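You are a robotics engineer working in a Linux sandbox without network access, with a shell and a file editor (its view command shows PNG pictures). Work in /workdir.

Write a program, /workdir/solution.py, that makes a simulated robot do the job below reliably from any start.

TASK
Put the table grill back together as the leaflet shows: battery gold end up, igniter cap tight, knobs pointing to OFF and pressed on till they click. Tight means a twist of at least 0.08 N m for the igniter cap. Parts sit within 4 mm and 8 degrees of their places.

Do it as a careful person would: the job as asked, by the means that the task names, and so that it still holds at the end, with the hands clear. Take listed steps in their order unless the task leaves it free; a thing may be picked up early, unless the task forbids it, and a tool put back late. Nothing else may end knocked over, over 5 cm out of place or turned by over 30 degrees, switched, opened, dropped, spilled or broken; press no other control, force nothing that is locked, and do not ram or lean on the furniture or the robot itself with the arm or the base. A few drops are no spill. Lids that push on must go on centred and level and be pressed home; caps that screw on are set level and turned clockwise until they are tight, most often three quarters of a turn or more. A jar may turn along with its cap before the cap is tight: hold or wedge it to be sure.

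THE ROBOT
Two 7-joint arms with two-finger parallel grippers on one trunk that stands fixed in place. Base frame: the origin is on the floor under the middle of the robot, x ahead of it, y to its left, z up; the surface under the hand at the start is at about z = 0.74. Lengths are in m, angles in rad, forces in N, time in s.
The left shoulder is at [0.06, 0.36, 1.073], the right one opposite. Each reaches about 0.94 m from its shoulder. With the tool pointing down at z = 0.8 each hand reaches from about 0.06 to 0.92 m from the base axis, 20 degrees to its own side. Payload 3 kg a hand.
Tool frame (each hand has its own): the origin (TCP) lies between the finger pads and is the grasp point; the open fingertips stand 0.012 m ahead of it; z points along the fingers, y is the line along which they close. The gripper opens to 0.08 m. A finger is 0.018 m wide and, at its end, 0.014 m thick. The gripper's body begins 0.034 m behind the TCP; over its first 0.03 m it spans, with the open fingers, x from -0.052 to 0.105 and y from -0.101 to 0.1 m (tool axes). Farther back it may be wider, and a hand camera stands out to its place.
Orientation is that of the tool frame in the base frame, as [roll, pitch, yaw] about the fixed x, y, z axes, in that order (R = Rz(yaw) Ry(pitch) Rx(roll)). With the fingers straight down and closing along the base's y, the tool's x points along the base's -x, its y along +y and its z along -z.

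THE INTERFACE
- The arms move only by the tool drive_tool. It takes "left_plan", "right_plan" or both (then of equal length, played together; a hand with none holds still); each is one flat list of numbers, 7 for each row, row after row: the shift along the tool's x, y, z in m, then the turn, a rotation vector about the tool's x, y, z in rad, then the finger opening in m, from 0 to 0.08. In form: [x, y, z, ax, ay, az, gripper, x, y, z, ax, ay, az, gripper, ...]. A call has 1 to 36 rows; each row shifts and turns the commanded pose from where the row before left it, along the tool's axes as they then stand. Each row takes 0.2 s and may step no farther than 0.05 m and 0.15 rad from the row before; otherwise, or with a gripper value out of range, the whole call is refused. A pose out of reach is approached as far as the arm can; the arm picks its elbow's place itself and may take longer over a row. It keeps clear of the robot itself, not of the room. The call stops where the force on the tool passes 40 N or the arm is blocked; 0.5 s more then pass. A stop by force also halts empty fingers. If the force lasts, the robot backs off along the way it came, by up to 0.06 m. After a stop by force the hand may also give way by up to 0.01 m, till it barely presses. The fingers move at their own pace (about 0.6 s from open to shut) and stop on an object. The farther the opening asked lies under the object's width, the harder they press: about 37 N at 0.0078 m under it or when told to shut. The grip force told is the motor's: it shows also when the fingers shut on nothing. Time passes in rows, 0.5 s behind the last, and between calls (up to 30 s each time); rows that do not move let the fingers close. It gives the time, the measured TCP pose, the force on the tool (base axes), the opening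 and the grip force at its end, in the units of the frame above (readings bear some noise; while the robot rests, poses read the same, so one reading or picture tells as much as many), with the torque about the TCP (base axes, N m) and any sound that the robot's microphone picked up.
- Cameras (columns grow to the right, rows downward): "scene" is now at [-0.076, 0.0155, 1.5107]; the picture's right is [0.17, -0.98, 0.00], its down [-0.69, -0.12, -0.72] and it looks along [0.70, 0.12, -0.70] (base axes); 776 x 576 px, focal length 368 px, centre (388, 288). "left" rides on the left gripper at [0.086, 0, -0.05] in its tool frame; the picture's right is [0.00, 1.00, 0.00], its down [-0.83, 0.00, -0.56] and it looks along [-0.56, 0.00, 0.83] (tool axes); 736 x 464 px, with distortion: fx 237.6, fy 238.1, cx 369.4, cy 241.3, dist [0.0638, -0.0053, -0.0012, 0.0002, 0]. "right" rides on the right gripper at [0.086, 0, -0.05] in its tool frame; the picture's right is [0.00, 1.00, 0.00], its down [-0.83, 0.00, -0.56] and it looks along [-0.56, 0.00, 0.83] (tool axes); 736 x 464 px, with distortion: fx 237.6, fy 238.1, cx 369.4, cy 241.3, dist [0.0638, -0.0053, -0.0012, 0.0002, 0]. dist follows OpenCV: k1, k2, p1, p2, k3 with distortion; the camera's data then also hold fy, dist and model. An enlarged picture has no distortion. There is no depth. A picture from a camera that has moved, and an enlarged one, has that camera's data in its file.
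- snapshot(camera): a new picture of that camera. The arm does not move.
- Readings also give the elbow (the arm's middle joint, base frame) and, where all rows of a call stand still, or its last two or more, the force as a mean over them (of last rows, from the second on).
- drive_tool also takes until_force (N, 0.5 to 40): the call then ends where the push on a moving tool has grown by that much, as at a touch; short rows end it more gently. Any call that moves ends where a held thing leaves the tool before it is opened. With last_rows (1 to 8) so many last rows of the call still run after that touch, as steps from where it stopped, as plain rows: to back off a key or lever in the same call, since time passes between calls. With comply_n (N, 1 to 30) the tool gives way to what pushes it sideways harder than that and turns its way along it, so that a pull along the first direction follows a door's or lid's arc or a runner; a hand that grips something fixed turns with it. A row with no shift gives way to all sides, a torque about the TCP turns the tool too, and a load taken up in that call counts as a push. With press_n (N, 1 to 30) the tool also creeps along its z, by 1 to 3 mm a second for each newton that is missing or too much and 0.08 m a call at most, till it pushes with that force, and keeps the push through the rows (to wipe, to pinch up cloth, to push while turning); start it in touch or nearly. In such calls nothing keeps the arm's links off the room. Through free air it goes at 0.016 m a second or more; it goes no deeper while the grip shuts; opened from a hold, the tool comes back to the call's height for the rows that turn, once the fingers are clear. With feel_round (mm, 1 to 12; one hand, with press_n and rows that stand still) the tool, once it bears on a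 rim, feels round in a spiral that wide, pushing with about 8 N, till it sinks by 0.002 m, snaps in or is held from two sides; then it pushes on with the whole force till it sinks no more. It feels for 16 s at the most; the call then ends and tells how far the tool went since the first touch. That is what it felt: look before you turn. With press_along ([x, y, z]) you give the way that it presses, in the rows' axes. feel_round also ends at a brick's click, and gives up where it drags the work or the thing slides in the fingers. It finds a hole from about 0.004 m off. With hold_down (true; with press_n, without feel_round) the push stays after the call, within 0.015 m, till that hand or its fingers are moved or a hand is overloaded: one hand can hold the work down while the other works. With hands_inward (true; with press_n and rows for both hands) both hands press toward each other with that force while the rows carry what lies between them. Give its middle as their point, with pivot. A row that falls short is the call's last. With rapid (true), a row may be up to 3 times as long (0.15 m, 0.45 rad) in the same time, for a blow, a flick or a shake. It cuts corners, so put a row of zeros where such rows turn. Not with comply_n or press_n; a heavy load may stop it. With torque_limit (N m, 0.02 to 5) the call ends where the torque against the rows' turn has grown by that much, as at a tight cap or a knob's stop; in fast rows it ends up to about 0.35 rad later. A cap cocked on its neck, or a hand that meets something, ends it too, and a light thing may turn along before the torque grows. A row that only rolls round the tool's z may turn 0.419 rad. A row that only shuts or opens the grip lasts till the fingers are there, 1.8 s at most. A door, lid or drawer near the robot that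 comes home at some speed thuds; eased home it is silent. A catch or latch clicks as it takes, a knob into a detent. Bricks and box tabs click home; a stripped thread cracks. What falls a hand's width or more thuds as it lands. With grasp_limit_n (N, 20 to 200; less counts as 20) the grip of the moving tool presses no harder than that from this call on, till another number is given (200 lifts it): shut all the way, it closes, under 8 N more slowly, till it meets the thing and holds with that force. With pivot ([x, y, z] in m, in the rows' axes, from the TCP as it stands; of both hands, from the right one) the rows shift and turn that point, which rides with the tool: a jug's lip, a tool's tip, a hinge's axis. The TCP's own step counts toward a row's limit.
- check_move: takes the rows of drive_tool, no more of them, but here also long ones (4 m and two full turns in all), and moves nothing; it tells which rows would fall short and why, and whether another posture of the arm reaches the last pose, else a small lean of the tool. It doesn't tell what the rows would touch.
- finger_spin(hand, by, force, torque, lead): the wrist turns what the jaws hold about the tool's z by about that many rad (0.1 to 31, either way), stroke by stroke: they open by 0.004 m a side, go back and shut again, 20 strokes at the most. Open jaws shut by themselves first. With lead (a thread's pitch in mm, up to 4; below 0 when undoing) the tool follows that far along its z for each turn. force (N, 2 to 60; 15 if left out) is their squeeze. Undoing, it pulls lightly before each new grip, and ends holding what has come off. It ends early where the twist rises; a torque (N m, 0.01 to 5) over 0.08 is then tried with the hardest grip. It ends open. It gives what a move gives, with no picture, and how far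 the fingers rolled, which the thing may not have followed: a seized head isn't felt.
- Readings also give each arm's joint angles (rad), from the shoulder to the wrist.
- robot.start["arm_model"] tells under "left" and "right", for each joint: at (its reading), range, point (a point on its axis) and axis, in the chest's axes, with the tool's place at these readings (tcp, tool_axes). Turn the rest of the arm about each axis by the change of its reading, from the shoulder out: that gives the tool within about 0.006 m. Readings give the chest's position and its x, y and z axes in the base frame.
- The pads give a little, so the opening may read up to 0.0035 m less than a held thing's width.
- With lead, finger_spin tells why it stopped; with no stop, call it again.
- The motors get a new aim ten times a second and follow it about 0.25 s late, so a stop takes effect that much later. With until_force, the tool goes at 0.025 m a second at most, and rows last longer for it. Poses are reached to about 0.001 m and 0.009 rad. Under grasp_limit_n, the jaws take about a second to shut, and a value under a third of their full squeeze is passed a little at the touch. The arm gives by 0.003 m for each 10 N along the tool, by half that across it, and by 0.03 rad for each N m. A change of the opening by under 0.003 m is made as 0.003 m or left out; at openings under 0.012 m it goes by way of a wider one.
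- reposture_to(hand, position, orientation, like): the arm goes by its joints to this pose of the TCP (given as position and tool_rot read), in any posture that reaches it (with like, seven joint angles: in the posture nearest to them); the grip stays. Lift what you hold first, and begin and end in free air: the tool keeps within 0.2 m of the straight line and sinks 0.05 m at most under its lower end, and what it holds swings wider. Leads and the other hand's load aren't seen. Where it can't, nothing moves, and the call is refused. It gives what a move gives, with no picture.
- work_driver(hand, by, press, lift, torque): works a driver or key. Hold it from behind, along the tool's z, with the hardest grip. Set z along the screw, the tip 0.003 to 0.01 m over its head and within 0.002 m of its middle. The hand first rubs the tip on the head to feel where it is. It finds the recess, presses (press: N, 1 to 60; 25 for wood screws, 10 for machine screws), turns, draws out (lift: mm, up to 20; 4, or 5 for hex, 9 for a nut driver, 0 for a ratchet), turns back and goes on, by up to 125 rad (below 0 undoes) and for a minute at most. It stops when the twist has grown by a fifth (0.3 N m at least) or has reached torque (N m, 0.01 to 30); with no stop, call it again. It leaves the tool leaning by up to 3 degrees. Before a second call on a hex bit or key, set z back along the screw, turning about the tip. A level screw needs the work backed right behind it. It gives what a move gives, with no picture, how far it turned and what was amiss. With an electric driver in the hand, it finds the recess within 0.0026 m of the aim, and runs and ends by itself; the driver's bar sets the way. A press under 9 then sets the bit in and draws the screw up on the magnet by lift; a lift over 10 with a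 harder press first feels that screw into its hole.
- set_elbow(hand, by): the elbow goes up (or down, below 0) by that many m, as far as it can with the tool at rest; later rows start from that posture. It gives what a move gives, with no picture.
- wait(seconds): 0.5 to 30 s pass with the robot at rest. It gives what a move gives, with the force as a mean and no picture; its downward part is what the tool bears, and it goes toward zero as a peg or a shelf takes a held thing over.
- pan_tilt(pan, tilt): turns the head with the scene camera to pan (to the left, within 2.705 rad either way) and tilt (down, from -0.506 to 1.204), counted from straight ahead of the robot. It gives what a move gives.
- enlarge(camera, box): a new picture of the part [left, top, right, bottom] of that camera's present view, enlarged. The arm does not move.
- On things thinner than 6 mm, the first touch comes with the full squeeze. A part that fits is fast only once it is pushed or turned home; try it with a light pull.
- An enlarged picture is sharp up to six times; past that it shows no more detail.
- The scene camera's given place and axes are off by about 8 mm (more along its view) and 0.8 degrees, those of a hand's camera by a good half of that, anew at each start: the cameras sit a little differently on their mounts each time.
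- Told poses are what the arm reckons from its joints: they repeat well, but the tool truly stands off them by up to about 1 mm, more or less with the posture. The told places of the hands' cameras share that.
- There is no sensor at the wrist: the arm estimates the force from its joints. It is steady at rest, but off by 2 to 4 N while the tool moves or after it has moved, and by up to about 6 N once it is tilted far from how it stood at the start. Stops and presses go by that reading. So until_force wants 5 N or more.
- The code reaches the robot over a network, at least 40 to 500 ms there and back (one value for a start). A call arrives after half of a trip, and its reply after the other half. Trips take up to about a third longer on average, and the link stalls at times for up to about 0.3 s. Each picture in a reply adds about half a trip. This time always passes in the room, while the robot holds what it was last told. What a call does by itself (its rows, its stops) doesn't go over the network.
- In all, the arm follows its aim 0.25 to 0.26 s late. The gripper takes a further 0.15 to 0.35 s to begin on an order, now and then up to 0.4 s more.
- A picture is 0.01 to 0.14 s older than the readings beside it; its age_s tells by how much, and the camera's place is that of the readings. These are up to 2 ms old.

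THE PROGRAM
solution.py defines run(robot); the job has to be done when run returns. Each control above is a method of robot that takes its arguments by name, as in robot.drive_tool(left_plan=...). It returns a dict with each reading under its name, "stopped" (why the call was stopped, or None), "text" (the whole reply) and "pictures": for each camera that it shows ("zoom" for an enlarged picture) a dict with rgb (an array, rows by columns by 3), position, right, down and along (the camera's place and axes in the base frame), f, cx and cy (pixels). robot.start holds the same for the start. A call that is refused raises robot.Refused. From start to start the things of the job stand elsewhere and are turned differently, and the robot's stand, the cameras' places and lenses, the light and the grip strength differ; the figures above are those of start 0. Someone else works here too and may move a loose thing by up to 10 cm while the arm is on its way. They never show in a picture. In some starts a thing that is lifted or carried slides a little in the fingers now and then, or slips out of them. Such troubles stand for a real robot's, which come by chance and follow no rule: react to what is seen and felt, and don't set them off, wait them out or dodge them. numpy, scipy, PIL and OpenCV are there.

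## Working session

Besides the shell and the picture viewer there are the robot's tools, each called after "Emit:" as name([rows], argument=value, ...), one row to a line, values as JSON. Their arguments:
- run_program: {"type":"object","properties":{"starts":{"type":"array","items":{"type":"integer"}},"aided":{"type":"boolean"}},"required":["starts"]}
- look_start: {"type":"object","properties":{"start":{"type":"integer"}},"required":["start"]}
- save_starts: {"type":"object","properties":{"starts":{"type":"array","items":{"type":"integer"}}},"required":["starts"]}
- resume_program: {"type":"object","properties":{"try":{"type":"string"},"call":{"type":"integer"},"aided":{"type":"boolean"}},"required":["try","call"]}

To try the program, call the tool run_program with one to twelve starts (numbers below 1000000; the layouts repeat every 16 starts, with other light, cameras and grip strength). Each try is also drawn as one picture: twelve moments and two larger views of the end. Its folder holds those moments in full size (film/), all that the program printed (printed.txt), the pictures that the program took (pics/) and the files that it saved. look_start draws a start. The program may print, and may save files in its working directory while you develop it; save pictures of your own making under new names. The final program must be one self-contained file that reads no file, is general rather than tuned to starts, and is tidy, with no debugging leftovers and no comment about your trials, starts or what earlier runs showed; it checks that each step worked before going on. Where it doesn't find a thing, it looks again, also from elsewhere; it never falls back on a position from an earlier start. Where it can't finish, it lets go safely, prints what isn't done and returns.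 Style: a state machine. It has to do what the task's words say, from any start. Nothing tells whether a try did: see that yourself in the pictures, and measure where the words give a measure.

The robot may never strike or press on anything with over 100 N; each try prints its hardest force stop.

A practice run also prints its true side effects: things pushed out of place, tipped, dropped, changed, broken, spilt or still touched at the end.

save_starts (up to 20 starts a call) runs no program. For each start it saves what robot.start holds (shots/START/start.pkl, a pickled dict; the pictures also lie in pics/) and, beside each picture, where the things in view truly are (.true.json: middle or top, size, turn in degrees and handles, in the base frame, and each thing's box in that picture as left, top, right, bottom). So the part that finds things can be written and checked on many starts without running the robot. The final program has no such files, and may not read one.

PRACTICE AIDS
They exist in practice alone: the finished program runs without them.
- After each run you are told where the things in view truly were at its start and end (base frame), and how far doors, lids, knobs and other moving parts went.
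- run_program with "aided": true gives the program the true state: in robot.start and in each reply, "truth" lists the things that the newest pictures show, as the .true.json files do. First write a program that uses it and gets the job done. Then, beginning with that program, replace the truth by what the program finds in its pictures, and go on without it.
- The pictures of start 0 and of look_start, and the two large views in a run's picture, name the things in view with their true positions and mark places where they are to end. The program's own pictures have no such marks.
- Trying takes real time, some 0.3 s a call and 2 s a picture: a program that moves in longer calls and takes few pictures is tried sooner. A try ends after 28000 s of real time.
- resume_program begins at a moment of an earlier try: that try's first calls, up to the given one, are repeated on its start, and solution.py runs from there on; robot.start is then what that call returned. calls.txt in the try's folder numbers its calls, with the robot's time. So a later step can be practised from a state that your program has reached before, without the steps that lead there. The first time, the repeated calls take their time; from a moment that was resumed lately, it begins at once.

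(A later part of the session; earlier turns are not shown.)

```bash
cd /workdir; cat src/40_planner.py
```

```text
# ---------------------------------------------------------------- reach and room

SIDES = {"left": 1, "right": -1}
FULL_REACH = 0.712  # from the shoulder to the wrist, just short of a straight arm
STEEPEST = 0.55  # the cosine of the most that the fingers lean
HAND_EYE = (0.086, 0, -0.05)  # where the camera rides, in the tool's axes
MARGINS = (2, 4, 7, 12, 25)  # mm of room to the side
CRAMPED = np.array([2.5, 1.0, 0.4, 0.1, 0.0])  # what it costs to have no more than that
ELBOW_ROOM = 0.2  # what lies this near to a part may be in its way
DETOUR = 3.0  # what it costs to lay a part down on the way


def shoulder(hand):
    return np.array([0.06, 0.36 * SIDES[hand], 1.073])


def wrist(hand, tools):
    along = tools[:, :3, 2]
    line = tools[:, :3, 3] - 0.207 * along - shoulder(hand)
    return shoulder(hand) + line - 0.088 * unit(line - along * (line * along).sum(1, keepdims=True))


def stretch(hand, tools):
    return np.linalg.norm(wrist(hand, tools) - shoulder(hand), axis=1)


def headings(hand, tools):
    """Which way the arm points, and how far the hand is turned against it, within the last joint's range."""
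    line = tools[:, :3, 3] - shoulder(hand)
    bearing = np.arctan2(line[:, 1], line[:, 0]) - SIDES[hand] * math.pi / 4
    return bearing, wrap(np.arctan2(-tools[:, 0, 1], tools[:, 1, 1]) - bearing)


def reach_cost(hand, tools):
    """How awkward each pose, and the way straight up from it, is for the arm; infinite where it cannot get."""
    length = np.maximum(stretch(hand, tools), stretch(hand, frame([0, 0, 0.07]) @ tools))
    turn = np.abs(headings(hand, tools)[1])
    inline = (unit(wrist(hand, tools) - shoulder(hand)) * tools[:, :3, 2]).sum(1)
    cost = (np.maximum(length - 0.67, 0) / 0.04) ** 2 + 0.05 * turn + 3 * np.maximum(turn - 2.4, 0)
    cost += 8 * np.maximum(inline - 0.55, 0)
    return np.where((length < FULL_REACH) & (turn < 2.74) & (inline < 0.8), cost, np.inf)


class Relief:
    """How high things stand at each millimetre of the table, widened by each of the MARGINS."""

    CORNER, SIZE = np.array([0.3, -0.8]), np.array([1000, 1800])

    def __init__(self, things):
        heights = np.full(self.SIZE.prod(), TABLE_Z, np.float32)
        for thing in things:
            points, normals, _ = thing.kind.shape.surface(2 * MM)
            points = apply(thing.pose, points[normals @ thing.pose[2, :3] > 0.02])
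            np.maximum.at(heights, self.cells(points), np.float32(points[:, 2]))
        layers = [heights.reshape(self.SIZE)]
        for more in np.diff((0,) + MARGINS):
            layers.append(cv2.dilate(layers[-1], np.uint8(np.hypot(*np.ogrid[-more:more + 1, -more:more + 1])
                                                          < more + 0.3)))
        self.heights = cv2.merge(layers[1:]).reshape(-1, len(MARGINS))

    def cells(self, points):
        x, y = (np.clip((points[..., k] - self.CORNER[k]) / MM, 0, self.SIZE[k] - 1).astype(int) for k in (0, 1))
        return x * self.SIZE[1] + y

    def overlap(self, points):
        """How far each set of points would have to rise to be clear, for each margin."""
        return (self.heights[self.cells(points)] - np.float32(points[..., 2:])).max(-2)

    def rise(self, hull, poses):
        """The same for a body at poses that differ only by shifts and by turns about the vertical."""
        points = hull[0][hull[1] @ poses[0, 2, :3] < -0.02]
        return self.overlap(points @ poses[:, :3, :3].transpose(0, 2, 1) + poses[:, None, :3, 3])

    def hand_rise(self, hand, tools, opening):
        under = np.vstack([circle(radius, -75, count=24) for radius in (20, 45, 70, 95, 120)]) * MM
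        return np.maximum(self.rise(hand_hull(round(opening / MM)), tools),
                          self.overlap(wrist(hand, tools)[:, None] + under)[:, 3:4])


def route(hand, start, end, opening, relief, load=None):
    """Poses that lead up, across and down, clear of everything. load is a held shape and its pose in the tool."""
    def numbers(pose):
        _, roll, lean = Rotation.from_matrix(pose[:3, :3] @ FINGERS_DOWN).as_euler("ZXY")
        return np.r_[pose[:3, 3], sum(headings(hand, pose[None]))[0], roll, -lean]

    a, b = numbers(start), numbers(end)
    count = 2 + int(max(np.linalg.norm((b - a)[:3]) / 0.04, np.abs(b - a)[3:].sum() / 0.14))
    for _ in range(3):
        tools = np.array([tool_pose(row[:3], *row[3:]) for row in np.linspace(a, b, count)])
        inward = unit((shoulder(hand) - wrist(hand, tools)) * [1, 1, 0])
        tools[:, :3, 3] += inward * np.maximum(stretch(hand, tools) - FULL_REACH, 0)[:, None]
        cruise = TABLE_Z + 0.085
        for tool in tools[:, None]:
            rise = relief.hand_rise(hand, tool, opening)[0, -1]
            if load:
                rise = max(rise, relief.rise(load[0].surface(6 * MM), tool @ load[1])[0, -1])
            cruise = max(cruise, tool[0, 2, 3] + rise + 0.018)
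        if cruise < min(a[2], b[2]) + 2 * MM:
            break
        a[2], b[2] = max(a[2], cruise), max(b[2], cruise)
    return [tools[0], *tools, tools[-1], end]


def vantage(relief, point, eyes, favourite):
    """A hand and its pose for a steep look at a point, from another side than the eyes have seen it; or None."""
    height, options = max(point[2] + 0.1, TABLE_Z + 0.17), []
    for heading, lean, slant, more in itertools.product(np.arange(24) * 15 * DEG, (0, 0.2, 0.4), (0.2, 0.4), (0, 0.05)):
        tool = tool_pose([0, 0, height + more], heading, lean=lean)
        eye, ahead = apply(tool, HAND_EYE), np.array([math.cos(heading), math.sin(heading), 0])
        tool = shifted(tool, *(point - eye - ahead * (eye - point)[2] * math.tan(lean + slant))[:2])
        cost = 2 * lean + slant + 20 * more + sum(3 * max(unit((point - old)[:2]) @ ahead[:2], 0) for old in eyes)
        options += [(cost + reach_cost(hand, tool[None])[0] + (hand != favourite), hand, tool) for hand in SIDES]
    for cost, hand, tool in sorted(options, key=lambda option: option[0]):
        if np.isfinite(cost) and relief.hand_rise(hand, tool[None], 0.04)[0, -1] < -0.02:
            return hand, tool
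    return None


# ---------------------------------------------------------------- choosing hands and grips

@dataclass
class Stand:
    """A way for a hand to hold a part that lies at a pose, raised as far as the hand needs."""
    cost: float
    pose: np.ndarray
    rise: float = 0.0
    seat: Seat = None  # if the part is fitted there
    raked: Thing = None  # if the part is a grate that draws this thing along from there,
    pull: np.ndarray = None  # by so much
    turned: Thing = None  # what a tumbled part becomes when it is let go there


@dataclass
class Move:
    thing: Thing
    hand: str
    grip: Grip
    pick: Stand
    place: Stand

    @property
    def cost(self):
        return self.grip.cost + self.pick.cost + self.place.cost


def without(things, *left_out):
    return [thing for thing in things if thing not in left_out]


def on_table(thing):
    return corners_of(thing)[:, 2].min() < TABLE_Z + 0.015


def propped(thing):
    return thing.pose[2, 3] > TABLE_Z + 5 * MM or tilt_of(thing.pose) > 0.03


def movable(thing):
    return bool(thing.kind.grips) and thing.kind is not BATTERY and on_table(thing)


def release_opening(grip):
    return max(grip.width + (4 if grip.width > 45 * MM else 6) * MM, 13 * MM)


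def rate(relief, hand, grip, poses, opening, drop=0.0):
    """The cost of holding a part at each of the poses, and how far over it the hand has to stop."""
    tools = poses @ grip.pose
    cost, rise = reach_cost(hand, tools), np.zeros(len(poses))
    near = np.flatnonzero(np.isfinite(cost))
    if len(near):
        rises = np.maximum(relief.hand_rise(hand, tools[near], opening), 0)
        costs = np.where(rises <= drop, CRAMPED + rises / (12 * MM), np.inf)
        cost[near] += costs.min(1)
        rise[near] = rises[np.arange(len(near)), costs.argmin(1)]
    return cost, rise


def easiest(relief, choice, poses):
    """For each of the poses, the least cost of taking a part from there by a choice of grips."""
    return np.min([grip.cost + rate(relief, hand, grip, poses, grip.opening)[0]
                   for hand, grip in itertools.product(SIDES, choice)], axis=0)


def stands(relief, kind, pose, choice, drop=0.0, seat=None):
    """The best Stand for each hand and grip (of a choice) that can take a part from a pose, or put it in a seat there."""
    poses, found = np.array(kind.likes(pose)), {}
    for hand, grip in itertools.product(SIDES, choice):
        if pose[2, :3] @ grip.pose[:3, 2] < (-0.999 if seat and kind is CAP else -STEEPEST):
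            cost, rise = rate(relief, hand, grip, poses, release_opening(grip) if seat else grip.opening, drop)
            best = cost.argmin()
            if np.isfinite(cost[best]):
                found[hand, grip] = Stand(cost[best], poses[best], rise[best], seat)
    return found


def spare_depth(thing):
    """By how much the fingers may stay short of their proper depth on a part. That is for parts in the grill."""
    return min(thing.kind.drop, 6 * MM) * (not on_table(thing))


def cheapest(options):
    return min((stand.cost + grip.cost for (_, grip), stand in options.items()), default=np.inf)


def shortlist(options):
    """The cheapest few of each family of grips."""
    families = {}
    for hand, grip in sorted(options, key=lambda key: key[1].cost + options[key].cost):
        family = hand, *np.rint(grip.pose[:3, 1]), round(2 * grip.pose[2, 0])
        families.setdefault(family, (hand, grip))
    return list(families.values())[:6]


@functools.cache
def sole(kind, spacing):
    """Points all over the oblong that a part takes up on the table."""
    low, high = kind.shape.low / MM, kind.shape.high / MM
    return box(low[0], high[0], low[1], high[1], 1, 2).surface(spacing)


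def free_poses(relief, outline, kind, border=0.02):
    """Poses on the table with room all round, and not too near its edge."""
    yaws = np.arange(24 // min(kind.turns, 2)) * math.pi / 12
    low, high = np.maximum(outline.min(0), Relief.CORNER), np.minimum(outline.max(0), [0.95, 1.0])
    places = [place for place in itertools.product(*map(np.arange, low, high, (0.015, 0.02)))
              if within(outline, place) > border + 0.5 * kind.shape.high[:2].max()]
    poses = np.tile([frame([0, 0, TABLE_Z], yaw) for yaw in yaws], (len(places), 1, 1))
    poses[:, :2, 3] = np.repeat(places, len(yaws), axis=0)
    return poses[relief.rise(sole(kind, 20 * MM), poses)[:, 3] < 0]


def relay_move(relief, outline, thing, picks, places, shunned=()):
    """A move to a spot on the table from which the part can be taken as the places need. Returns it and its cost."""
    if not picks or not places:
        return None, np.inf
    kind, both = thing.kind, (picks, places)
    poses = free_poses(relief, outline, kind)
    for spot in shunned:
        poses = poses[np.linalg.norm((poses - spot)[:, :3, 3], axis=1) > 1.2 * ELBOW_ROOM]
    flips = [frame(yaw=yaw) for yaw in (0, math.pi)[:kind.turns]]
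    keys = [list(itertools.product(shortlist(options), flips)) for options in both]

    def costs(how):
        return [np.array([options[hand, grip].cost + grip.cost + how(hand, grip, poses @ flip)
                          for (hand, grip), flip in some]) for options, some in zip(both, keys)]

    rough = sum(cost.min(0) for cost in costs(lambda hand, grip, poses: reach_cost(hand, poses @ grip.pose)))
    rough += np.linalg.norm(poses[:, :3, 3] - thing.pose[:3, 3], axis=1)
    order = np.argsort(rough)[:np.isfinite(rough).sum()]
    candidates, best = poses, (None, np.inf)
    for batch in np.array_split(order, len(order) // 200 + 1):
        if not len(batch) or rough[batch[0]] > best[1] - 0.5:
            break
        poses = candidates[batch]
        down, up = costs(lambda hand, grip, poses: rate(relief, hand, grip, poses, grip.opening)[0])
        total = down.min(0) + up.min(0) + np.linalg.norm(poses[:, :3, 3] - thing.pose[:3, 3], axis=1)
        spot_number = total.argmin()
        if total[spot_number] < best[1]:
            key, flip = keys[0][down[:, spot_number].argmin()]
            best = Move(thing, *key, picks[key], Stand(0.0, poses[spot_number] @ flip)), total[spot_number]
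    return best


def ways_out(relief, outline, thing):
    """Straight tracks along the table to where a part can be gripped, the best for each bearing, with their costs."""
    kind, lengths, found = thing.kind, np.arange(18) * 0.012, []
    easy = sorted(kind.grips, key=lambda grip: grip.cost)[:16]
    for bearing in np.arange(36) * 10 * DEG:
        poses = np.array([shifted(thing.pose, length * math.cos(bearing), length * math.sin(bearing))
                          for length in lengths])
        clear = relief.rise(sole(kind, 5 * MM), poses) < 0
        free = [number == 0 or clear[number, min(number // 2, 2)] and within(outline, pose[:3, 3]) > 0.06
                for number, pose in enumerate(poses)]
        poses = poses[:(free + [False]).index(False)]
        after = np.min([easiest(relief, easy, poses @ flip) for flip in kind.likes(np.eye(4))], axis=0)
        costs = after[1:] + after[:-1] + 3 * lengths[1:len(poses)]
        if np.isfinite(costs).any():
            found.append((costs.min(), poses[:costs.argmin() + 2]))
    return sorted(found, key=lambda way: way[0])


def touches(relief, thing):
    """The best ways, as hands and grips, to set shut fingertips into a part."""
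    found = []
    for hand, top in itertools.product(SIDES, thing.kind.tops):
        top, costs = apply(thing.pose, np.array(top) * MM), {}
        bearing = math.atan2(*(top - shoulder(hand))[1::-1])
        for roll, lean, spin in itertools.product(range(-24, 25, 12), range(0, 31, 6), range(0, 360, 15)):
            tilt = math.hypot(roll, lean)
            tool = tool_pose(top, bearing, roll * DEG, lean * DEG) @ frame([0, 0, -TIP - 0.2 * tilt * MM], spin * DEG)
            touch = Grip(inv(thing.pose) @ tool, 0.0, 0.0, tilt / 10)
            costs[touch] = touch.cost + rate(relief, hand, touch, thing.pose[None], 0)[0][0]
        found += [(hand, touch) for touch in sorted(costs, key=costs.get)[:40] if np.isfinite(costs[touch])]
    return found


def slide_move(relief, thing, ways):
    """A slide along one of the ways, under the shut fingertips."""
    moves = []
    for (cost, track), (hand, touch) in itertools.product(ways[:8], touches(relief, thing)):
        lever, ahead = touch.pose[:3, 3] * [1, 1, 0], unit(apply(inv(track[0]), track[-1, :3, 3]))
        swerve = (1.2 * np.linalg.norm(lever) - lever @ ahead) / 0.02
        moves.append(Move(thing, hand, touch, Stand(rate(relief, hand, touch, track, 0)[0].max(), track[0]),
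                          Stand(cost + swerve, track[-1])))
    return min((move for move in moves if np.isfinite(move.cost)), key=lambda move: move.cost, default=None)


def strokes(thing, cost, track, slope):
    """Strokes along a track for a grate that slopes down to its end +x, which dips in behind the part."""
    pull, points = (track[-1] - track[0])[:3, 3], corners_of(thing) - [*thing.pose[:2, 3], TABLE_Z]
    back, height = -unit(pull), min(13 * MM, 0.55 * points[:, 2].max())
    behind = (points @ back + np.maximum((points[:, 2] - height - 3 * MM) / math.tan(slope), 7 * MM)).max() + 7 * MM
    edge = frame([*thing.pose[:2, 3] + behind * back[:2], TABLE_Z + height], math.atan2(back[1], back[0]), slope)
    return [Stand(cost + abs(aside) / 70, edge @ frame([-GRATE_SHAPE.high[0], aside * MM, 0]),
                  raked=thing, pull=pull - 0.01 * back) for aside in range(-28, 29, 7)]


def rake_stands(relief, thing, ways):
    """The best stroke for each hand and grip with which a grate can draw a part along one of the ways."""
    found, shares = {}, np.linspace(0, 1, 6)
    for slope in (20 * DEG, 27 * DEG, 34 * DEG):
        plans = [stroke for cost, track in ways for stroke in strokes(thing, cost, track, slope)]
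        poses = np.array([[shifted(plan.pose, *share * plan.pull) for share in shares] for plan in plans])
        room = np.array([np.where(relief.rise(GRATE_SHAPE.surface(6 * MM), path).max(0) < 0, CRAMPED, np.inf).min()
                         + plan.cost for plan, path in zip(plans, poses)])
        clear = np.flatnonzero(np.isfinite(room))
        for hand, grip in itertools.product(SIDES, RAKE_GRIPS if len(clear) else ()):
            flip = frame(yaw=math.pi * (grip.pose[0, 2] < 0))
            costs = rate(relief, hand, grip, poses[clear].reshape(-1, 4, 4) @ flip, grip.width)[0]
            costs = room[clear] + costs.reshape(len(clear), -1).max(1)
            if costs.min() < (found[hand, grip].cost if (hand, grip) in found else np.inf):
                plan = plans[clear[costs.argmin()]]
                found[hand, grip] = replace(plan, cost=costs.min(), pose=plan.pose @ flip)
    return found


def tipping_grips(kind):
    """The grips by which a tumbled part can be turned, on a bare table."""
    return [grip for grip in kind.grips
            if all(tool[2, 2] < -STEEPEST and apply(tool, hand_hull(round(grip.opening / MM))[0])[:, 2].min() > 0
                   for tool in (grip.pose, kind.tipping @ grip.pose))]


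def turning_stands(relief, outline, thing):
    """For each hand and grip, the best spot to set a tumbled part down, turned onto its next side."""
    kind, found = thing.kind, {}
    spots = np.random.default_rng(0).permutation(free_poses(relief, outline, kind.then, 0.07))[:600]
    onward = tipping_grips(kind.then) if kind.then.then else sorted(kind.then.grips, key=lambda grip: grip.cost)[:4]
    after = easiest(relief, onward, spots) + np.linalg.norm((spots - thing.pose)[:, :3, 3], axis=1)
    for hand, grip in itertools.product(SIDES, tipping_grips(kind)):
        costs = after + rate(relief, hand, grip, spots @ kind.tipping, grip.opening)[0]
        if np.isfinite(costs).any():
            spot = spots[costs.argmin()]
            found[hand, grip] = Stand(costs.min(), spot @ kind.tipping, turned=Thing(kind.then, spot))
    return found


def make_room(things, kept, spots, outline):
    """A move that takes the part nearest to some spots (poses) away from them. The kept parts stay."""
    def nearness(other):
        return min(np.linalg.norm((other.pose - spot)[:3, 3]) for spot in spots)

    for other in sorted(filter(movable, without(things, *kept)), key=nearness):
        if nearness(other) < ELBOW_ROOM:
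            relief = Relief(without(things, other))
            picks = stands(relief, other.kind, other.pose, other.kind.grips)
            if move := relay_move(relief, outline, other, picks, picks, spots)[0]:
                return move
    return None


def bring(things, loose, outline, places):
    """A move that takes one of some loose parts, all alike, to its place, or else makes that possible."""
    if not loose or not places:
        return None
    kind, reliefs = loose[0].kind, {thing: Relief(without(things, thing)) for thing in loose}
    choice = list(dict.fromkeys(kind.grips + [grip for _, grip in places]))
    picks = {thing: stands(reliefs[thing], kind, thing.pose, choice, spare_depth(thing))
             or stands(reliefs[thing], kind, thing.pose, kind.makeshifts, spare_depth(thing)) for thing in loose}
    direct = min((Move(thing, *key, pick, places[key]) for thing in loose for key, pick in picks[thing].items()
                  if key in places), key=lambda move: move.cost, default=None)
    if direct and direct.cost < cheapest(places) + DETOUR:
        return direct
    at_hand = sorted(filter(picks.get, loose), key=lambda thing: cheapest(picks[thing]))
    for thing in at_hand:
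        relay, cost = relay_move(reliefs[thing], outline, thing, picks[thing], places)
        if direct or relay:
            return direct if direct and direct.cost < cost + DETOUR / 2 else relay
    for thing in at_hand:
        wish = relay_move(Relief(without(things, *filter(movable, things))), outline, thing, picks[thing], places)[0]
        if move := wish and make_room(things, [thing], [wish.place.pose], outline):
            return move
    for thing in sorted(filter(on_table, without(loose, *at_hand)), key=lambda thing: thing.pose[0, 3]):
        ways = ways_out(reliefs[thing], outline, thing)
        rakes = [other for other in things if other.kind is GRATE and kind is not GRATE and on_table(other)]
        if move := ways and (slide_move(reliefs[thing], thing, ways)
                             or bring(things, rakes, outline, rake_stands(reliefs[thing], thing, ways))):
            return move
    return None


def next_move(things, loose, outline, goals):
    """A move that brings a loose part nearer to the hardest of the seats (goals maps them to poses), or rights it."""
    kind, relief = loose[0].kind, Relief(without(things, *loose))
    options = [stands(relief, kind, goal, kind.grips, kind.drop, seat) for seat, goal in goals.items()]
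    places = (turning_stands(relief, outline, *loose) if kind.then else
              max(filter(None, options), key=cheapest, default=None))
    return places and (bring(things, loose, outline, places)
                       or make_room(things, loose, [thing.pose for thing in loose], outline))
```

```bash
cd /workdir; cat src/25_kinds.py src/35_finder.py
```

```text
# ---------------------------------------------------------------- how the parts are held and where they go

FINGERS_DOWN = np.diag([-1.0, 1.0, -1.0])
TIP = 12.4 * MM


def tool_pose(place, heading=0.0, roll=0.0, lean=0.0):
    """Fingers down and closing along y; then leant about that line (tips forward), rolled and turned."""
    pose = frame(place)
    pose[:3, :3] = Rotation.from_euler("ZXY", [heading, roll, -lean]).as_matrix() @ FINGERS_DOWN
    return pose


@dataclass(eq=False)
class Grip:
    pose: np.ndarray  # of the tool, in the part's axes
    width: float
    opening: float
    cost: float


@dataclass(eq=False)
class Kind:
    """A sort of thing, lying a certain way up."""
    name: str
    shape: Shape
    colour: int  # by which it is spotted
    turns: int = 1  # it is the same again after this share of a full turn
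    grips: list = field(default_factory=list)
    tops: list = field(default_factory=list)  # spots (mm) by which fingertips can slide it along
    entry: float = 0.0  # this far over its seat it first meets its guides
    drop: float = 0.0  # it may be let go this far over its seat
    makeshifts: list = field(default_factory=list)  # grips for when none of the proper ones will do
    then: "Kind" = None  # if the part has tumbled: how it lies after the next turn toward upright,
    tipping: np.ndarray = None  # the pose, in the axes of that, in which it is let go,
    rest: np.ndarray = field(default_factory=frame)  # and the part's own axes

    @property
    def part(self):
        return self.then.part if self.then else self

    def likes(self, pose):
        """The poses that are as good as this one."""
        return [pose @ frame(yaw=2 * math.pi * k / self.turns) for k in range(self.turns)]


@dataclass(eq=False)
class Thing:
    kind: Kind
    pose: np.ndarray


def corners_of(thing):
    return apply(thing.pose, thing.kind.shape.corners)


def bodies(things):
    return [(thing.kind.shape, thing.pose) for thing in things]


def grips(width, floor, yaws=(0,), offsets=(0,), leans=range(-35, 36, 5), y=0.0, balance=0.0, cost=0.0):
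    """Grips across a width (mm) with the fingers' lowest corner at the height floor, offset along the part's x."""
    made = []
    for yaw, offset, lean, gap in itertools.product(yaws, offsets, leans, (6, 3.5)):
        sine = math.sin(lean * DEG)
        tips = frame([offset * MM, y * MM, 0], yaw * DEG) @ tool_pose(
            [8 * sine * MM, 0, (floor + 9 * abs(sine)) * MM], lean=lean * DEG)
        made.append(Grip(tips @ frame([0, 0, -TIP]), width * MM, max(width + 2 * gap, 13) * MM,
                         cost + (lean / 30) ** 2 + ((offset - balance) / 45) ** 2 + 0.4 * (gap < 6)))
    return made


def rolled(upright, height, angle):
    """The same grips, also rolled both ways round a tube that lies along x at that height (mm)."""
    axis = frame([0, 0, height * MM])
    return [Grip(axis @ frame(roll=roll) @ inv(axis) @ grip.pose, grip.width, grip.opening, grip.cost + abs(roll))
            for grip in upright for roll in (0, angle * DEG, -angle * DEG)]


def tumbled(then, up, short, turns, proper, makeshifts=()):
    """The kind of a part that lies with its direction up on top.

    A turn that raises the side +x makes it lie as then; it falls the last degrees (short) by itself.
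    """
    up, next_up = unit(np.array(up, float)), then.rest[2, :3]
    across, rest = unit(np.cross(up, next_up)), np.eye(4)
    rest[:3, :3] = np.cross(across, up), across, up
    corners = apply(rest, then.part.shape.corners)
    rest[:3, 3] = -corners.min(0) - np.ptp(corners, axis=0) * [0.5, 0.5, 0]
    shape, tipping = then.part.shape.moved(rest), then.rest @ inv(rest) @ frame(pitch=short * DEG)
    tipping[2, 3] -= apply(tipping, shape.corners)[:, 2].min()
    return Kind(then.name, shape, then.colour, turns, proper, makeshifts=makeshifts, then=then, tipping=tipping,
                rest=rest)


def turning_grips(width, floor, *offsets, y=0.0):
    return grips(width, floor, (0, 180), offsets, range(-55, 56, 5), y, offsets[0])


GRILL = Kind("grill", GRILL_SHAPE, STEEL)
LEAFLET = Kind("leaflet", LEAFLET_SHAPE, STEEL)
HOLDER = Kind("battery holder", HOLDER_SHAPE, WOOD, 4)
CUP = Kind("grease cup", CUP_SHAPE, STEEL, 2, grips(35.8, 8, offsets=range(-30, 31, 10)), [], 4 * MM, 12 * MM,
           rolled(grips(41, 12, offsets=(-38, -30, 30, 38)), 15, 12))
BURNER = Kind("burner", BURNER_SHAPE, GOLD, 1,
              rolled(grips(17.9, 6.5, (0, 180), range(-42, 29, 14), balance=-10), 11, 8), [], 23 * MM, 19 * MM,
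              grips(19.4, 6, (0, 180), (-66,)))
TRAY = Kind("tray", TRAY_SHAPE, BLUE, 2, grips(49.8, 2, offsets=range(-60, 61, 15)),
            [(k * POCKET, 0, 4) for k in (-1.5, -0.5, 0.5, 1.5)], 8 * MM, 6 * MM)
BRIQUETTE = Kind("briquette", BRIQUETTE_SHAPE, BEIGE, 2,
                 grips(40.9, 7, offsets=(-8, 0, 8)) + grips(33.1, 7, (90,), cost=0.5), [], 8 * MM, 4.5 * MM,
                 [grip for yaw in range(0, 180, 10)
                  for grip in grips(np.abs(frame(yaw=yaw * DEG)[0, :2]) @ (40.9, 33.1), 7, (yaw,), cost=0.5)])
GRATE = Kind("grate", GRATE_SHAPE, STEEL, 1, grips(5.2, 17, (0, 180), range(-24, 25, 12), y=-48.6),
             [(0, 14, 7.1), (55, 14, 7.1), (-55, 14, 7.1)], 10 * MM, 2 * MM)
BATTERY = Kind("battery", BATTERY_SHAPE, GREEN, 24, grips(14, 37), [], 39 * MM, 15 * MM)
CAP = Kind("igniter cap", CAP_SHAPE, BLACK, 24, grips(30.9, 13), [], 11 * MM)
KNOB = Kind("knob", KNOB_SHAPE, BLACK, 1, grips(11, 13, (0, 180)), [], 10 * MM, 0,
            grips(34, 2.5, range(0, 360, 15), cost=0.5))
RAKE_GRIPS = [grip for grip in grips(5.2, 17, (0, 180), (-24, 24), range(-50, 51, 5), y=-48.6)
              if grip.pose[0, 2] * np.sign(grip.pose[0, 3]) < -0.2]
BURNER_ON_END = tumbled(BURNER, (1, 0, 0), 0, 1, turning_grips(17.9, 116, 5))
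BRIQUETTE_ON_SIDE = tumbled(BRIQUETTE, (1, 0, 0), 15, 1, turning_grips(40.9, 11, 5), grips(23.5, 10, (90, 270)))
CAP_ON_SIDE = tumbled(CAP, (1, 0, 0), 10, 1, turning_grips(30.9, 4, 3), grips(32, 4, (90, 270)))
TUMBLED = [
    BURNER_ON_END, BRIQUETTE_ON_SIDE, CAP_ON_SIDE,
    *(tumbled(BURNER_ON_END, up, 0, 1, turning_grips(17.9, 2, 25, 45, y=-0.8 * up[1]),
              grips(17.9, 3, (0, 180), (-40, -10), y=-0.8 * up[1])) for up in ((0, 1, 0), (0, -1, 0), (0, 0, -1))),
    tumbled(BRIQUETTE, (0, 1, 0), 15, 1, turning_grips(33.1, 14, 5), grips(23.5, 14, (90, 270))),
    tumbled(BRIQUETTE_ON_SIDE, (0, 0, -1), 5, 2, turning_grips(40.9, 5, 7), grips(33.1, 7, (90,))),
    tumbled(CAP_ON_SIDE, (0, 0, -1), 10, 24, turning_grips(30.9, 10, 1)),
    tumbled(BATTERY, (1, 0, 0), 0, 1, turning_grips(14, 1.5, 14),
            grips(14, 3, (0, 180), range(-24, 25, 12)) + grips(50.7, 2, (90, 270))),
    *(tumbled(KNOB, (0, side * 0.785, -0.62), 43, 1, turning_grips(34, 7, 2), grips(34, 7, (90, 270)))
      for side in (1, -1))]


@dataclass(eq=False)
class Seat:
    kind: Kind
    pose: np.ndarray  # in the axes of the grill, or of the part on the seat that it lies in
    within: "Seat" = None
    thing: Thing = None


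def leaflet_seats():
    """Every part's place, in the order of the leaflet's steps."""
    def seat(kind, x, y, z, yaw=0.0, within=None):
        return Seat(kind, frame(np.array([x, y, z]) * MM, yaw), within)

    trays = [seat(TRAY, BAY_X, y, 54.8) for y in (BAY_Y, -BAY_Y)]
    return [seat(CUP, BAY_X, 0, 28), seat(BURNER, BAY_X, BAY_Y, 31), seat(BURNER, BAY_X, -BAY_Y, 31), *trays,
            *[seat(BRIQUETTE, (k - 1.5) * POCKET, 0, 4, within=tray) for tray in trays for k in range(4)],
            seat(GRATE, BAY_X, BAY_Y, 87.8, math.pi), seat(GRATE, BAY_X, -BAY_Y, 87.8),
            seat(BATTERY, PANEL_X, 0, 33.5), seat(CAP, PANEL_X, 0, 60),
            seat(KNOB, PANEL_X, STEM_Y, 61.5), seat(KNOB, PANEL_X, -STEM_Y, 61.5)]


# ---------------------------------------------------------------- spotting things by their colours

# Logarithms of red / green, green / blue and green, less those of the table: the mean and the spread.
HUES = np.array([[[0.00, 0.00, -0.05], [0.08, 0.05, 0.45]],  # TABLE
                 [[-0.42, -0.13, 0.45], [0.08, 0.05, 0.42]],  # STEEL
                 [[-0.36, -0.01, 0.60], [0.07, 0.04, 0.35]],  # BEIGE
                 [[-0.60, -0.35, -0.45], [0.12, 0.07, 0.35]],  # BLUE
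                 [[-0.33, -0.14, -0.85], [0.16, 0.06, 0.30]],  # BLACK
                 [[-0.05, 0.78, -0.10], [0.22, 0.20, 0.50]],  # GOLD
                 [[0.57, -0.07, -0.40], [0.18, 0.08, 0.35]],  # RED
                 [[-0.85, 0.22, -0.30], [0.20, 0.10, 0.35]],  # GREEN
                 [[-0.17, 0.22, 0.00], [0.08, 0.06, 0.35]]], np.float32)  # WOOD
# How a thing may lie: flat on the table, or else leaning on something or on top of it
FLAT = [frame()]
PROPPED = [frame([0, 0, 0.02])] + [frame(**{axis: angle}) for axis in ("pitch", "roll") for angle in (0.5, -0.5)]


def hues_of(rgb):
    tone = np.log(rgb.astype(np.float32) + 12)
    return np.dstack([tone[..., 0] - tone[..., 1], tone[..., 1] - tone[..., 2], tone[..., 1]])


class Chart:
    """A reduced copy of a view, with the odds of each colour at each pixel."""

    def __init__(self, view, zoom=0.5):
        self.view, self.zoom = view, zoom
        hues = hues_of(cv2.resize(view.rgb, None, fx=zoom, fy=zoom, interpolation=cv2.INTER_AREA))
        wood = (np.abs(hues[..., 0] - 0.48) < 0.2) & (np.abs(hues[..., 1] - 0.14) < 0.17)
        hues -= np.median(hues[wood], axis=0) if wood.mean() > 0.03 else (0.45, 0.15, 4.6)
        odds = np.array([(1 + (((hues - mean) / spread) ** 2).sum(2) / 6) ** -5 for mean, spread in HUES])
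        self.odds = odds / (odds.sum(0) + 2e-5)
        self.open = np.ones(hues.shape[:2], np.float32)

    def project(self, points):
        return (self.view.project(points) + 0.5) * self.zoom - 0.5

    def ground(self, pixels, z):
        return self.view.ground((np.asarray(pixels) + 0.5) / self.zoom - 0.5, z)

    def paint(self, canvas, shape, pose, corner=(0, 0)):
        eye = apply(inv(pose), self.view.pose[:3, 3])
        for solid in sorted(shape.solids, key=lambda solid: -np.linalg.norm(solid.middle - eye) - solid.radius):
            pixels = np.clip(self.project(apply(pose, solid.corners)) - corner, -9999, 9999)
            cv2.fillConvexPoly(canvas, cv2.convexHull(np.int32(8 * pixels)), solid.colour, shift=3)
        return canvas

    def cover(self, shape, pose):
        """Marks the pixels of a known thing as explained."""
        drawn = self.paint(np.zeros(self.open.shape, np.uint8), shape, pose)
        self.open[cv2.dilate(drawn, None, iterations=2) > 0] = 0

    def confine(self, outline):
        """Marks all pixels beyond the table as explained."""
        rows, columns = np.indices(self.open.shape)
        places = self.ground(np.c_[columns.ravel(), rows.ravel()], TABLE_Z)[:, :2]
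        for a, b in zip(outline, np.roll(outline, -1, 0)):
            across = (b - a)[::-1] * [1, -1]
            self.open *= ((places - a) @ across * ((outline.mean(0) - a) @ across) > 0).reshape(self.open.shape)

    def match(self, shape, pose, reach):
        """Shifts a pose by up to reach (m) to where the colours agree best. Returns it with its score."""
        middle = apply(pose, shape.middle)
        scale = self.view.scale(middle) * self.zoom
        rim, reach = max(2, round(4 * MM * scale)), round(reach * scale)
        pixels = self.project(apply(pose, shape.corners))
        low, high = np.floor(pixels.min(0)).astype(int) - rim, np.ceil(pixels.max(0)).astype(int) + rim
        if (high - low > 2 * self.view.size * self.zoom).any():
            return pose, 0.0
        drawn = self.paint(np.zeros((high - low)[::-1], np.uint8), shape, pose, low)
        halo = (cv2.dilate(drawn, None, iterations=rim) > 0) & (drawn == 0)

        def under(layer, mask):
            window = cv2.warpAffine(layer * self.open, np.c_[np.eye(2), reach - low], tuple(high - low + 2 * reach))
            return cv2.matchTemplate(window, mask.astype(np.float32), cv2.TM_CCORR)

        def mean(layer, mask):
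            return under(layer, mask) / (0.9 * under(1, mask) + 0.1 * mask.sum() + 1e-3)

        colours, areas = np.unique(drawn[drawn > 0], return_counts=True)
        scores = sum(share * mean(0.6 * self.odds[colour] + 0.4 * (1 - self.odds[TABLE]), drawn == colour)
                     for colour, share in zip(colours, np.sqrt(areas) / np.sqrt(areas).sum()))
        scores -= 0.7 * mean(0.6 * self.odds[colours[areas.argmax()]] + 0.4 * (1 - self.odds[TABLE]), halo)
        _, score, _, shift = cv2.minMaxLoc(scores)
        return shifted(pose, *self.ground(self.project(middle) + shift - reach, middle[2])[0] - middle), score

    def table_outline(self):
        """The table's top, as a polygon in the base frame."""
        mask = cv2.morphologyEx(np.uint8(self.odds[TABLE] > 0.7), cv2.MORPH_OPEN, np.ones((5, 5)))
        contour = max(cv2.findContours(mask, cv2.RETR_EXTERNAL, cv2.CHAIN_APPROX_SIMPLE)[0], key=cv2.contourArea)
        corners = cv2.approxPolyDP(cv2.convexHull(contour), 1.5, True)[:, 0]
        top, underside = (np.float32(self.ground(corners, z)[:, :2]) for z in (TABLE_Z, TABLE_Z - 0.03))
        return cv2.intersectConvexConvex(top, underside)[1].reshape(-1, 2)


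def within(outline, place):
    """How far a place lies inside a polygon."""
    return cv2.pointPolygonTest(outline, (float(place[0]), float(place[1])), True)


def identify(chart, kind, pixel, blockers, spans, props):
    """The best pose of a kind whose spotting colour shows at a pixel: its worth, the pose, and its edges' support."""
    points, _, colours = kind.shape.surface(6 * MM)
    mark = points[colours == kind.colour]
    reach = 0.3 * np.ptp(mark, axis=0).max() + 5 * MM
    step = min(0.35, 14 * MM / np.ptp(points, axis=0).max()) if kind.shape.high[2] < 0.08 else 0.2
    sweep, trials = 2 * math.pi / kind.turns, []
    for yaw, prop in itertools.product(np.linspace(0, sweep, math.ceil(sweep / step), endpoint=False), props):
        floor = TABLE_Z + HOLDER_FLOOR * (kind is BATTERY) - min((points @ prop[2, :3]).min(), 0)
        pose = frame([0, 0, floor], yaw) @ prop
        anchor = apply(pose, mark.mean(0))
        trials.append(chart.match(kind.shape, shifted(pose, *chart.ground(pixel, anchor[2])[0] - anchor), reach))
    trials.sort(key=lambda trial: -trial[1])
    if trials[0][1] < 0.3:
        return 0.0, None, 0.0

    def refined(guess, wide):
        view, tilt = chart.view, 0.25 * (props is PROPPED)
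        shifts = np.multiply(spans, [wide, wide, 2.5 if tilt else 1])
        pose, support = fit([view], kind.shape, guess, [*shifts, tilt, tilt, step * (kind.turns <= 4)],
                            blockers=blockers)
        looks = chart.match(kind.shape, pose, 0)[1] + 0.3 * hole_vote(view, kind, pose, blockers)
        if not tilt:
            pose = frame(view.ground(view.project(pose[:3, 3]), guess[2, 3])[0], yaw_of(pose))
        return 0.7 * looks + support - 0.6 * tilt, pose, support

    results = [refined(pose, 1) for pose, score in trials[:3 + len(props)] if score > trials[0][1] - 0.12]
    best = max(results, key=lambda result: result[0])[1]
    results += [refined(best @ frame(yaw=yaw), 2) for yaw in ((0, math.pi) if kind.turns == 1 else (0,))]
    return max(results, key=lambda result: result[0])


def spot(chart, wanted, known, outline, spans=(0.006, 0.006, 0)):
    """Finds things of the wanted kinds (a list with repeats) among the unexplained pixels of a chart.

    Only a hand's camera is near enough to make out parts that have tumbled.
    """
    found, wanted, view = [], list(wanted), chart.view
    chart.confine(outline)
    scale = view.scale(view.ground(view.size / 2, TABLE_Z)[0]) * chart.zoom
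    for colour in (GREEN, BLUE, GOLD, WOOD, BEIGE, BLACK, STEEL):
        if colour == BLUE:  # not before: only the battery is green, and it may lie on other things
            for shape, pose in bodies(known) + view.blockers:
                chart.cover(shape, pose)
        untried = np.ones_like(chart.open)
        for _ in range(len(wanted) + 6):
            kinds = [kind for kind in dict.fromkeys(wanted + TUMBLED * bool(view.hand))
                     if kind.colour == colour and kind.part in wanted]
            if not kinds:
                break
            size = min(min((kind.shape.high - kind.shape.low)[:2]) for kind in kinds) * scale
            density = cv2.GaussianBlur(chart.odds[colour] * chart.open, (0, 0), 0.3 * size) * untried
            _, peak, _, pixel = cv2.minMaxLoc(density)
            if peak < 0.2:
                break
            results = []
            for props in (FLAT, PROPPED) if view.hand else (FLAT,):
                results += [(*identify(chart, kind, pixel, bodies(known + found), spans, props), kind) for kind in kinds]
                worth, pose, support, kind = max(results, key=lambda result: result[0])
                if worth > 1.22:
                    break
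            LOG.append((NAME(kind), round(peak, 2), round(worth, 2), round(support, 2), pose is not None and pose[:3, 3].round(3).tolist() + [round(tilt_of(pose) / DEG)], *([" ".join(f"{NAME(r[3])[-2:]}:{r[0]:.2f}/{r[2]:.2f}" for r in sorted(results, key=lambda r: -r[0])[:3])] if view.hand else [])))  #DEV
            if worth < 1.02 or support < 0.6:
                cv2.circle(untried, pixel, round(0.6 * size), 0, -1)
                continue
            chart.cover(kind.shape, pose)
            if view.inside(view.project(apply(pose, kind.shape.points))).mean() > 0.9:
                found.append(Thing(kind, pose))
                found[-1].log = LOG[-1] if view.hand else LOG.pop()  #DEV
                wanted.remove(kind.part)
    return found
def NAME(k): return k.name + ("" if not k.then else " " + "-+"[int(k.rest[2, :3].sum() > 0)] + "xyz"[np.abs(k.rest[2, :3]).argmax()])  #DEV
ALL = [GRILL, LEAFLET, HOLDER, CUP, BURNER, TRAY, BRIQUETTE, GRATE, BATTERY, CAP, KNOB] + TUMBLED  #DEV
LOG=[]  #DEV
```

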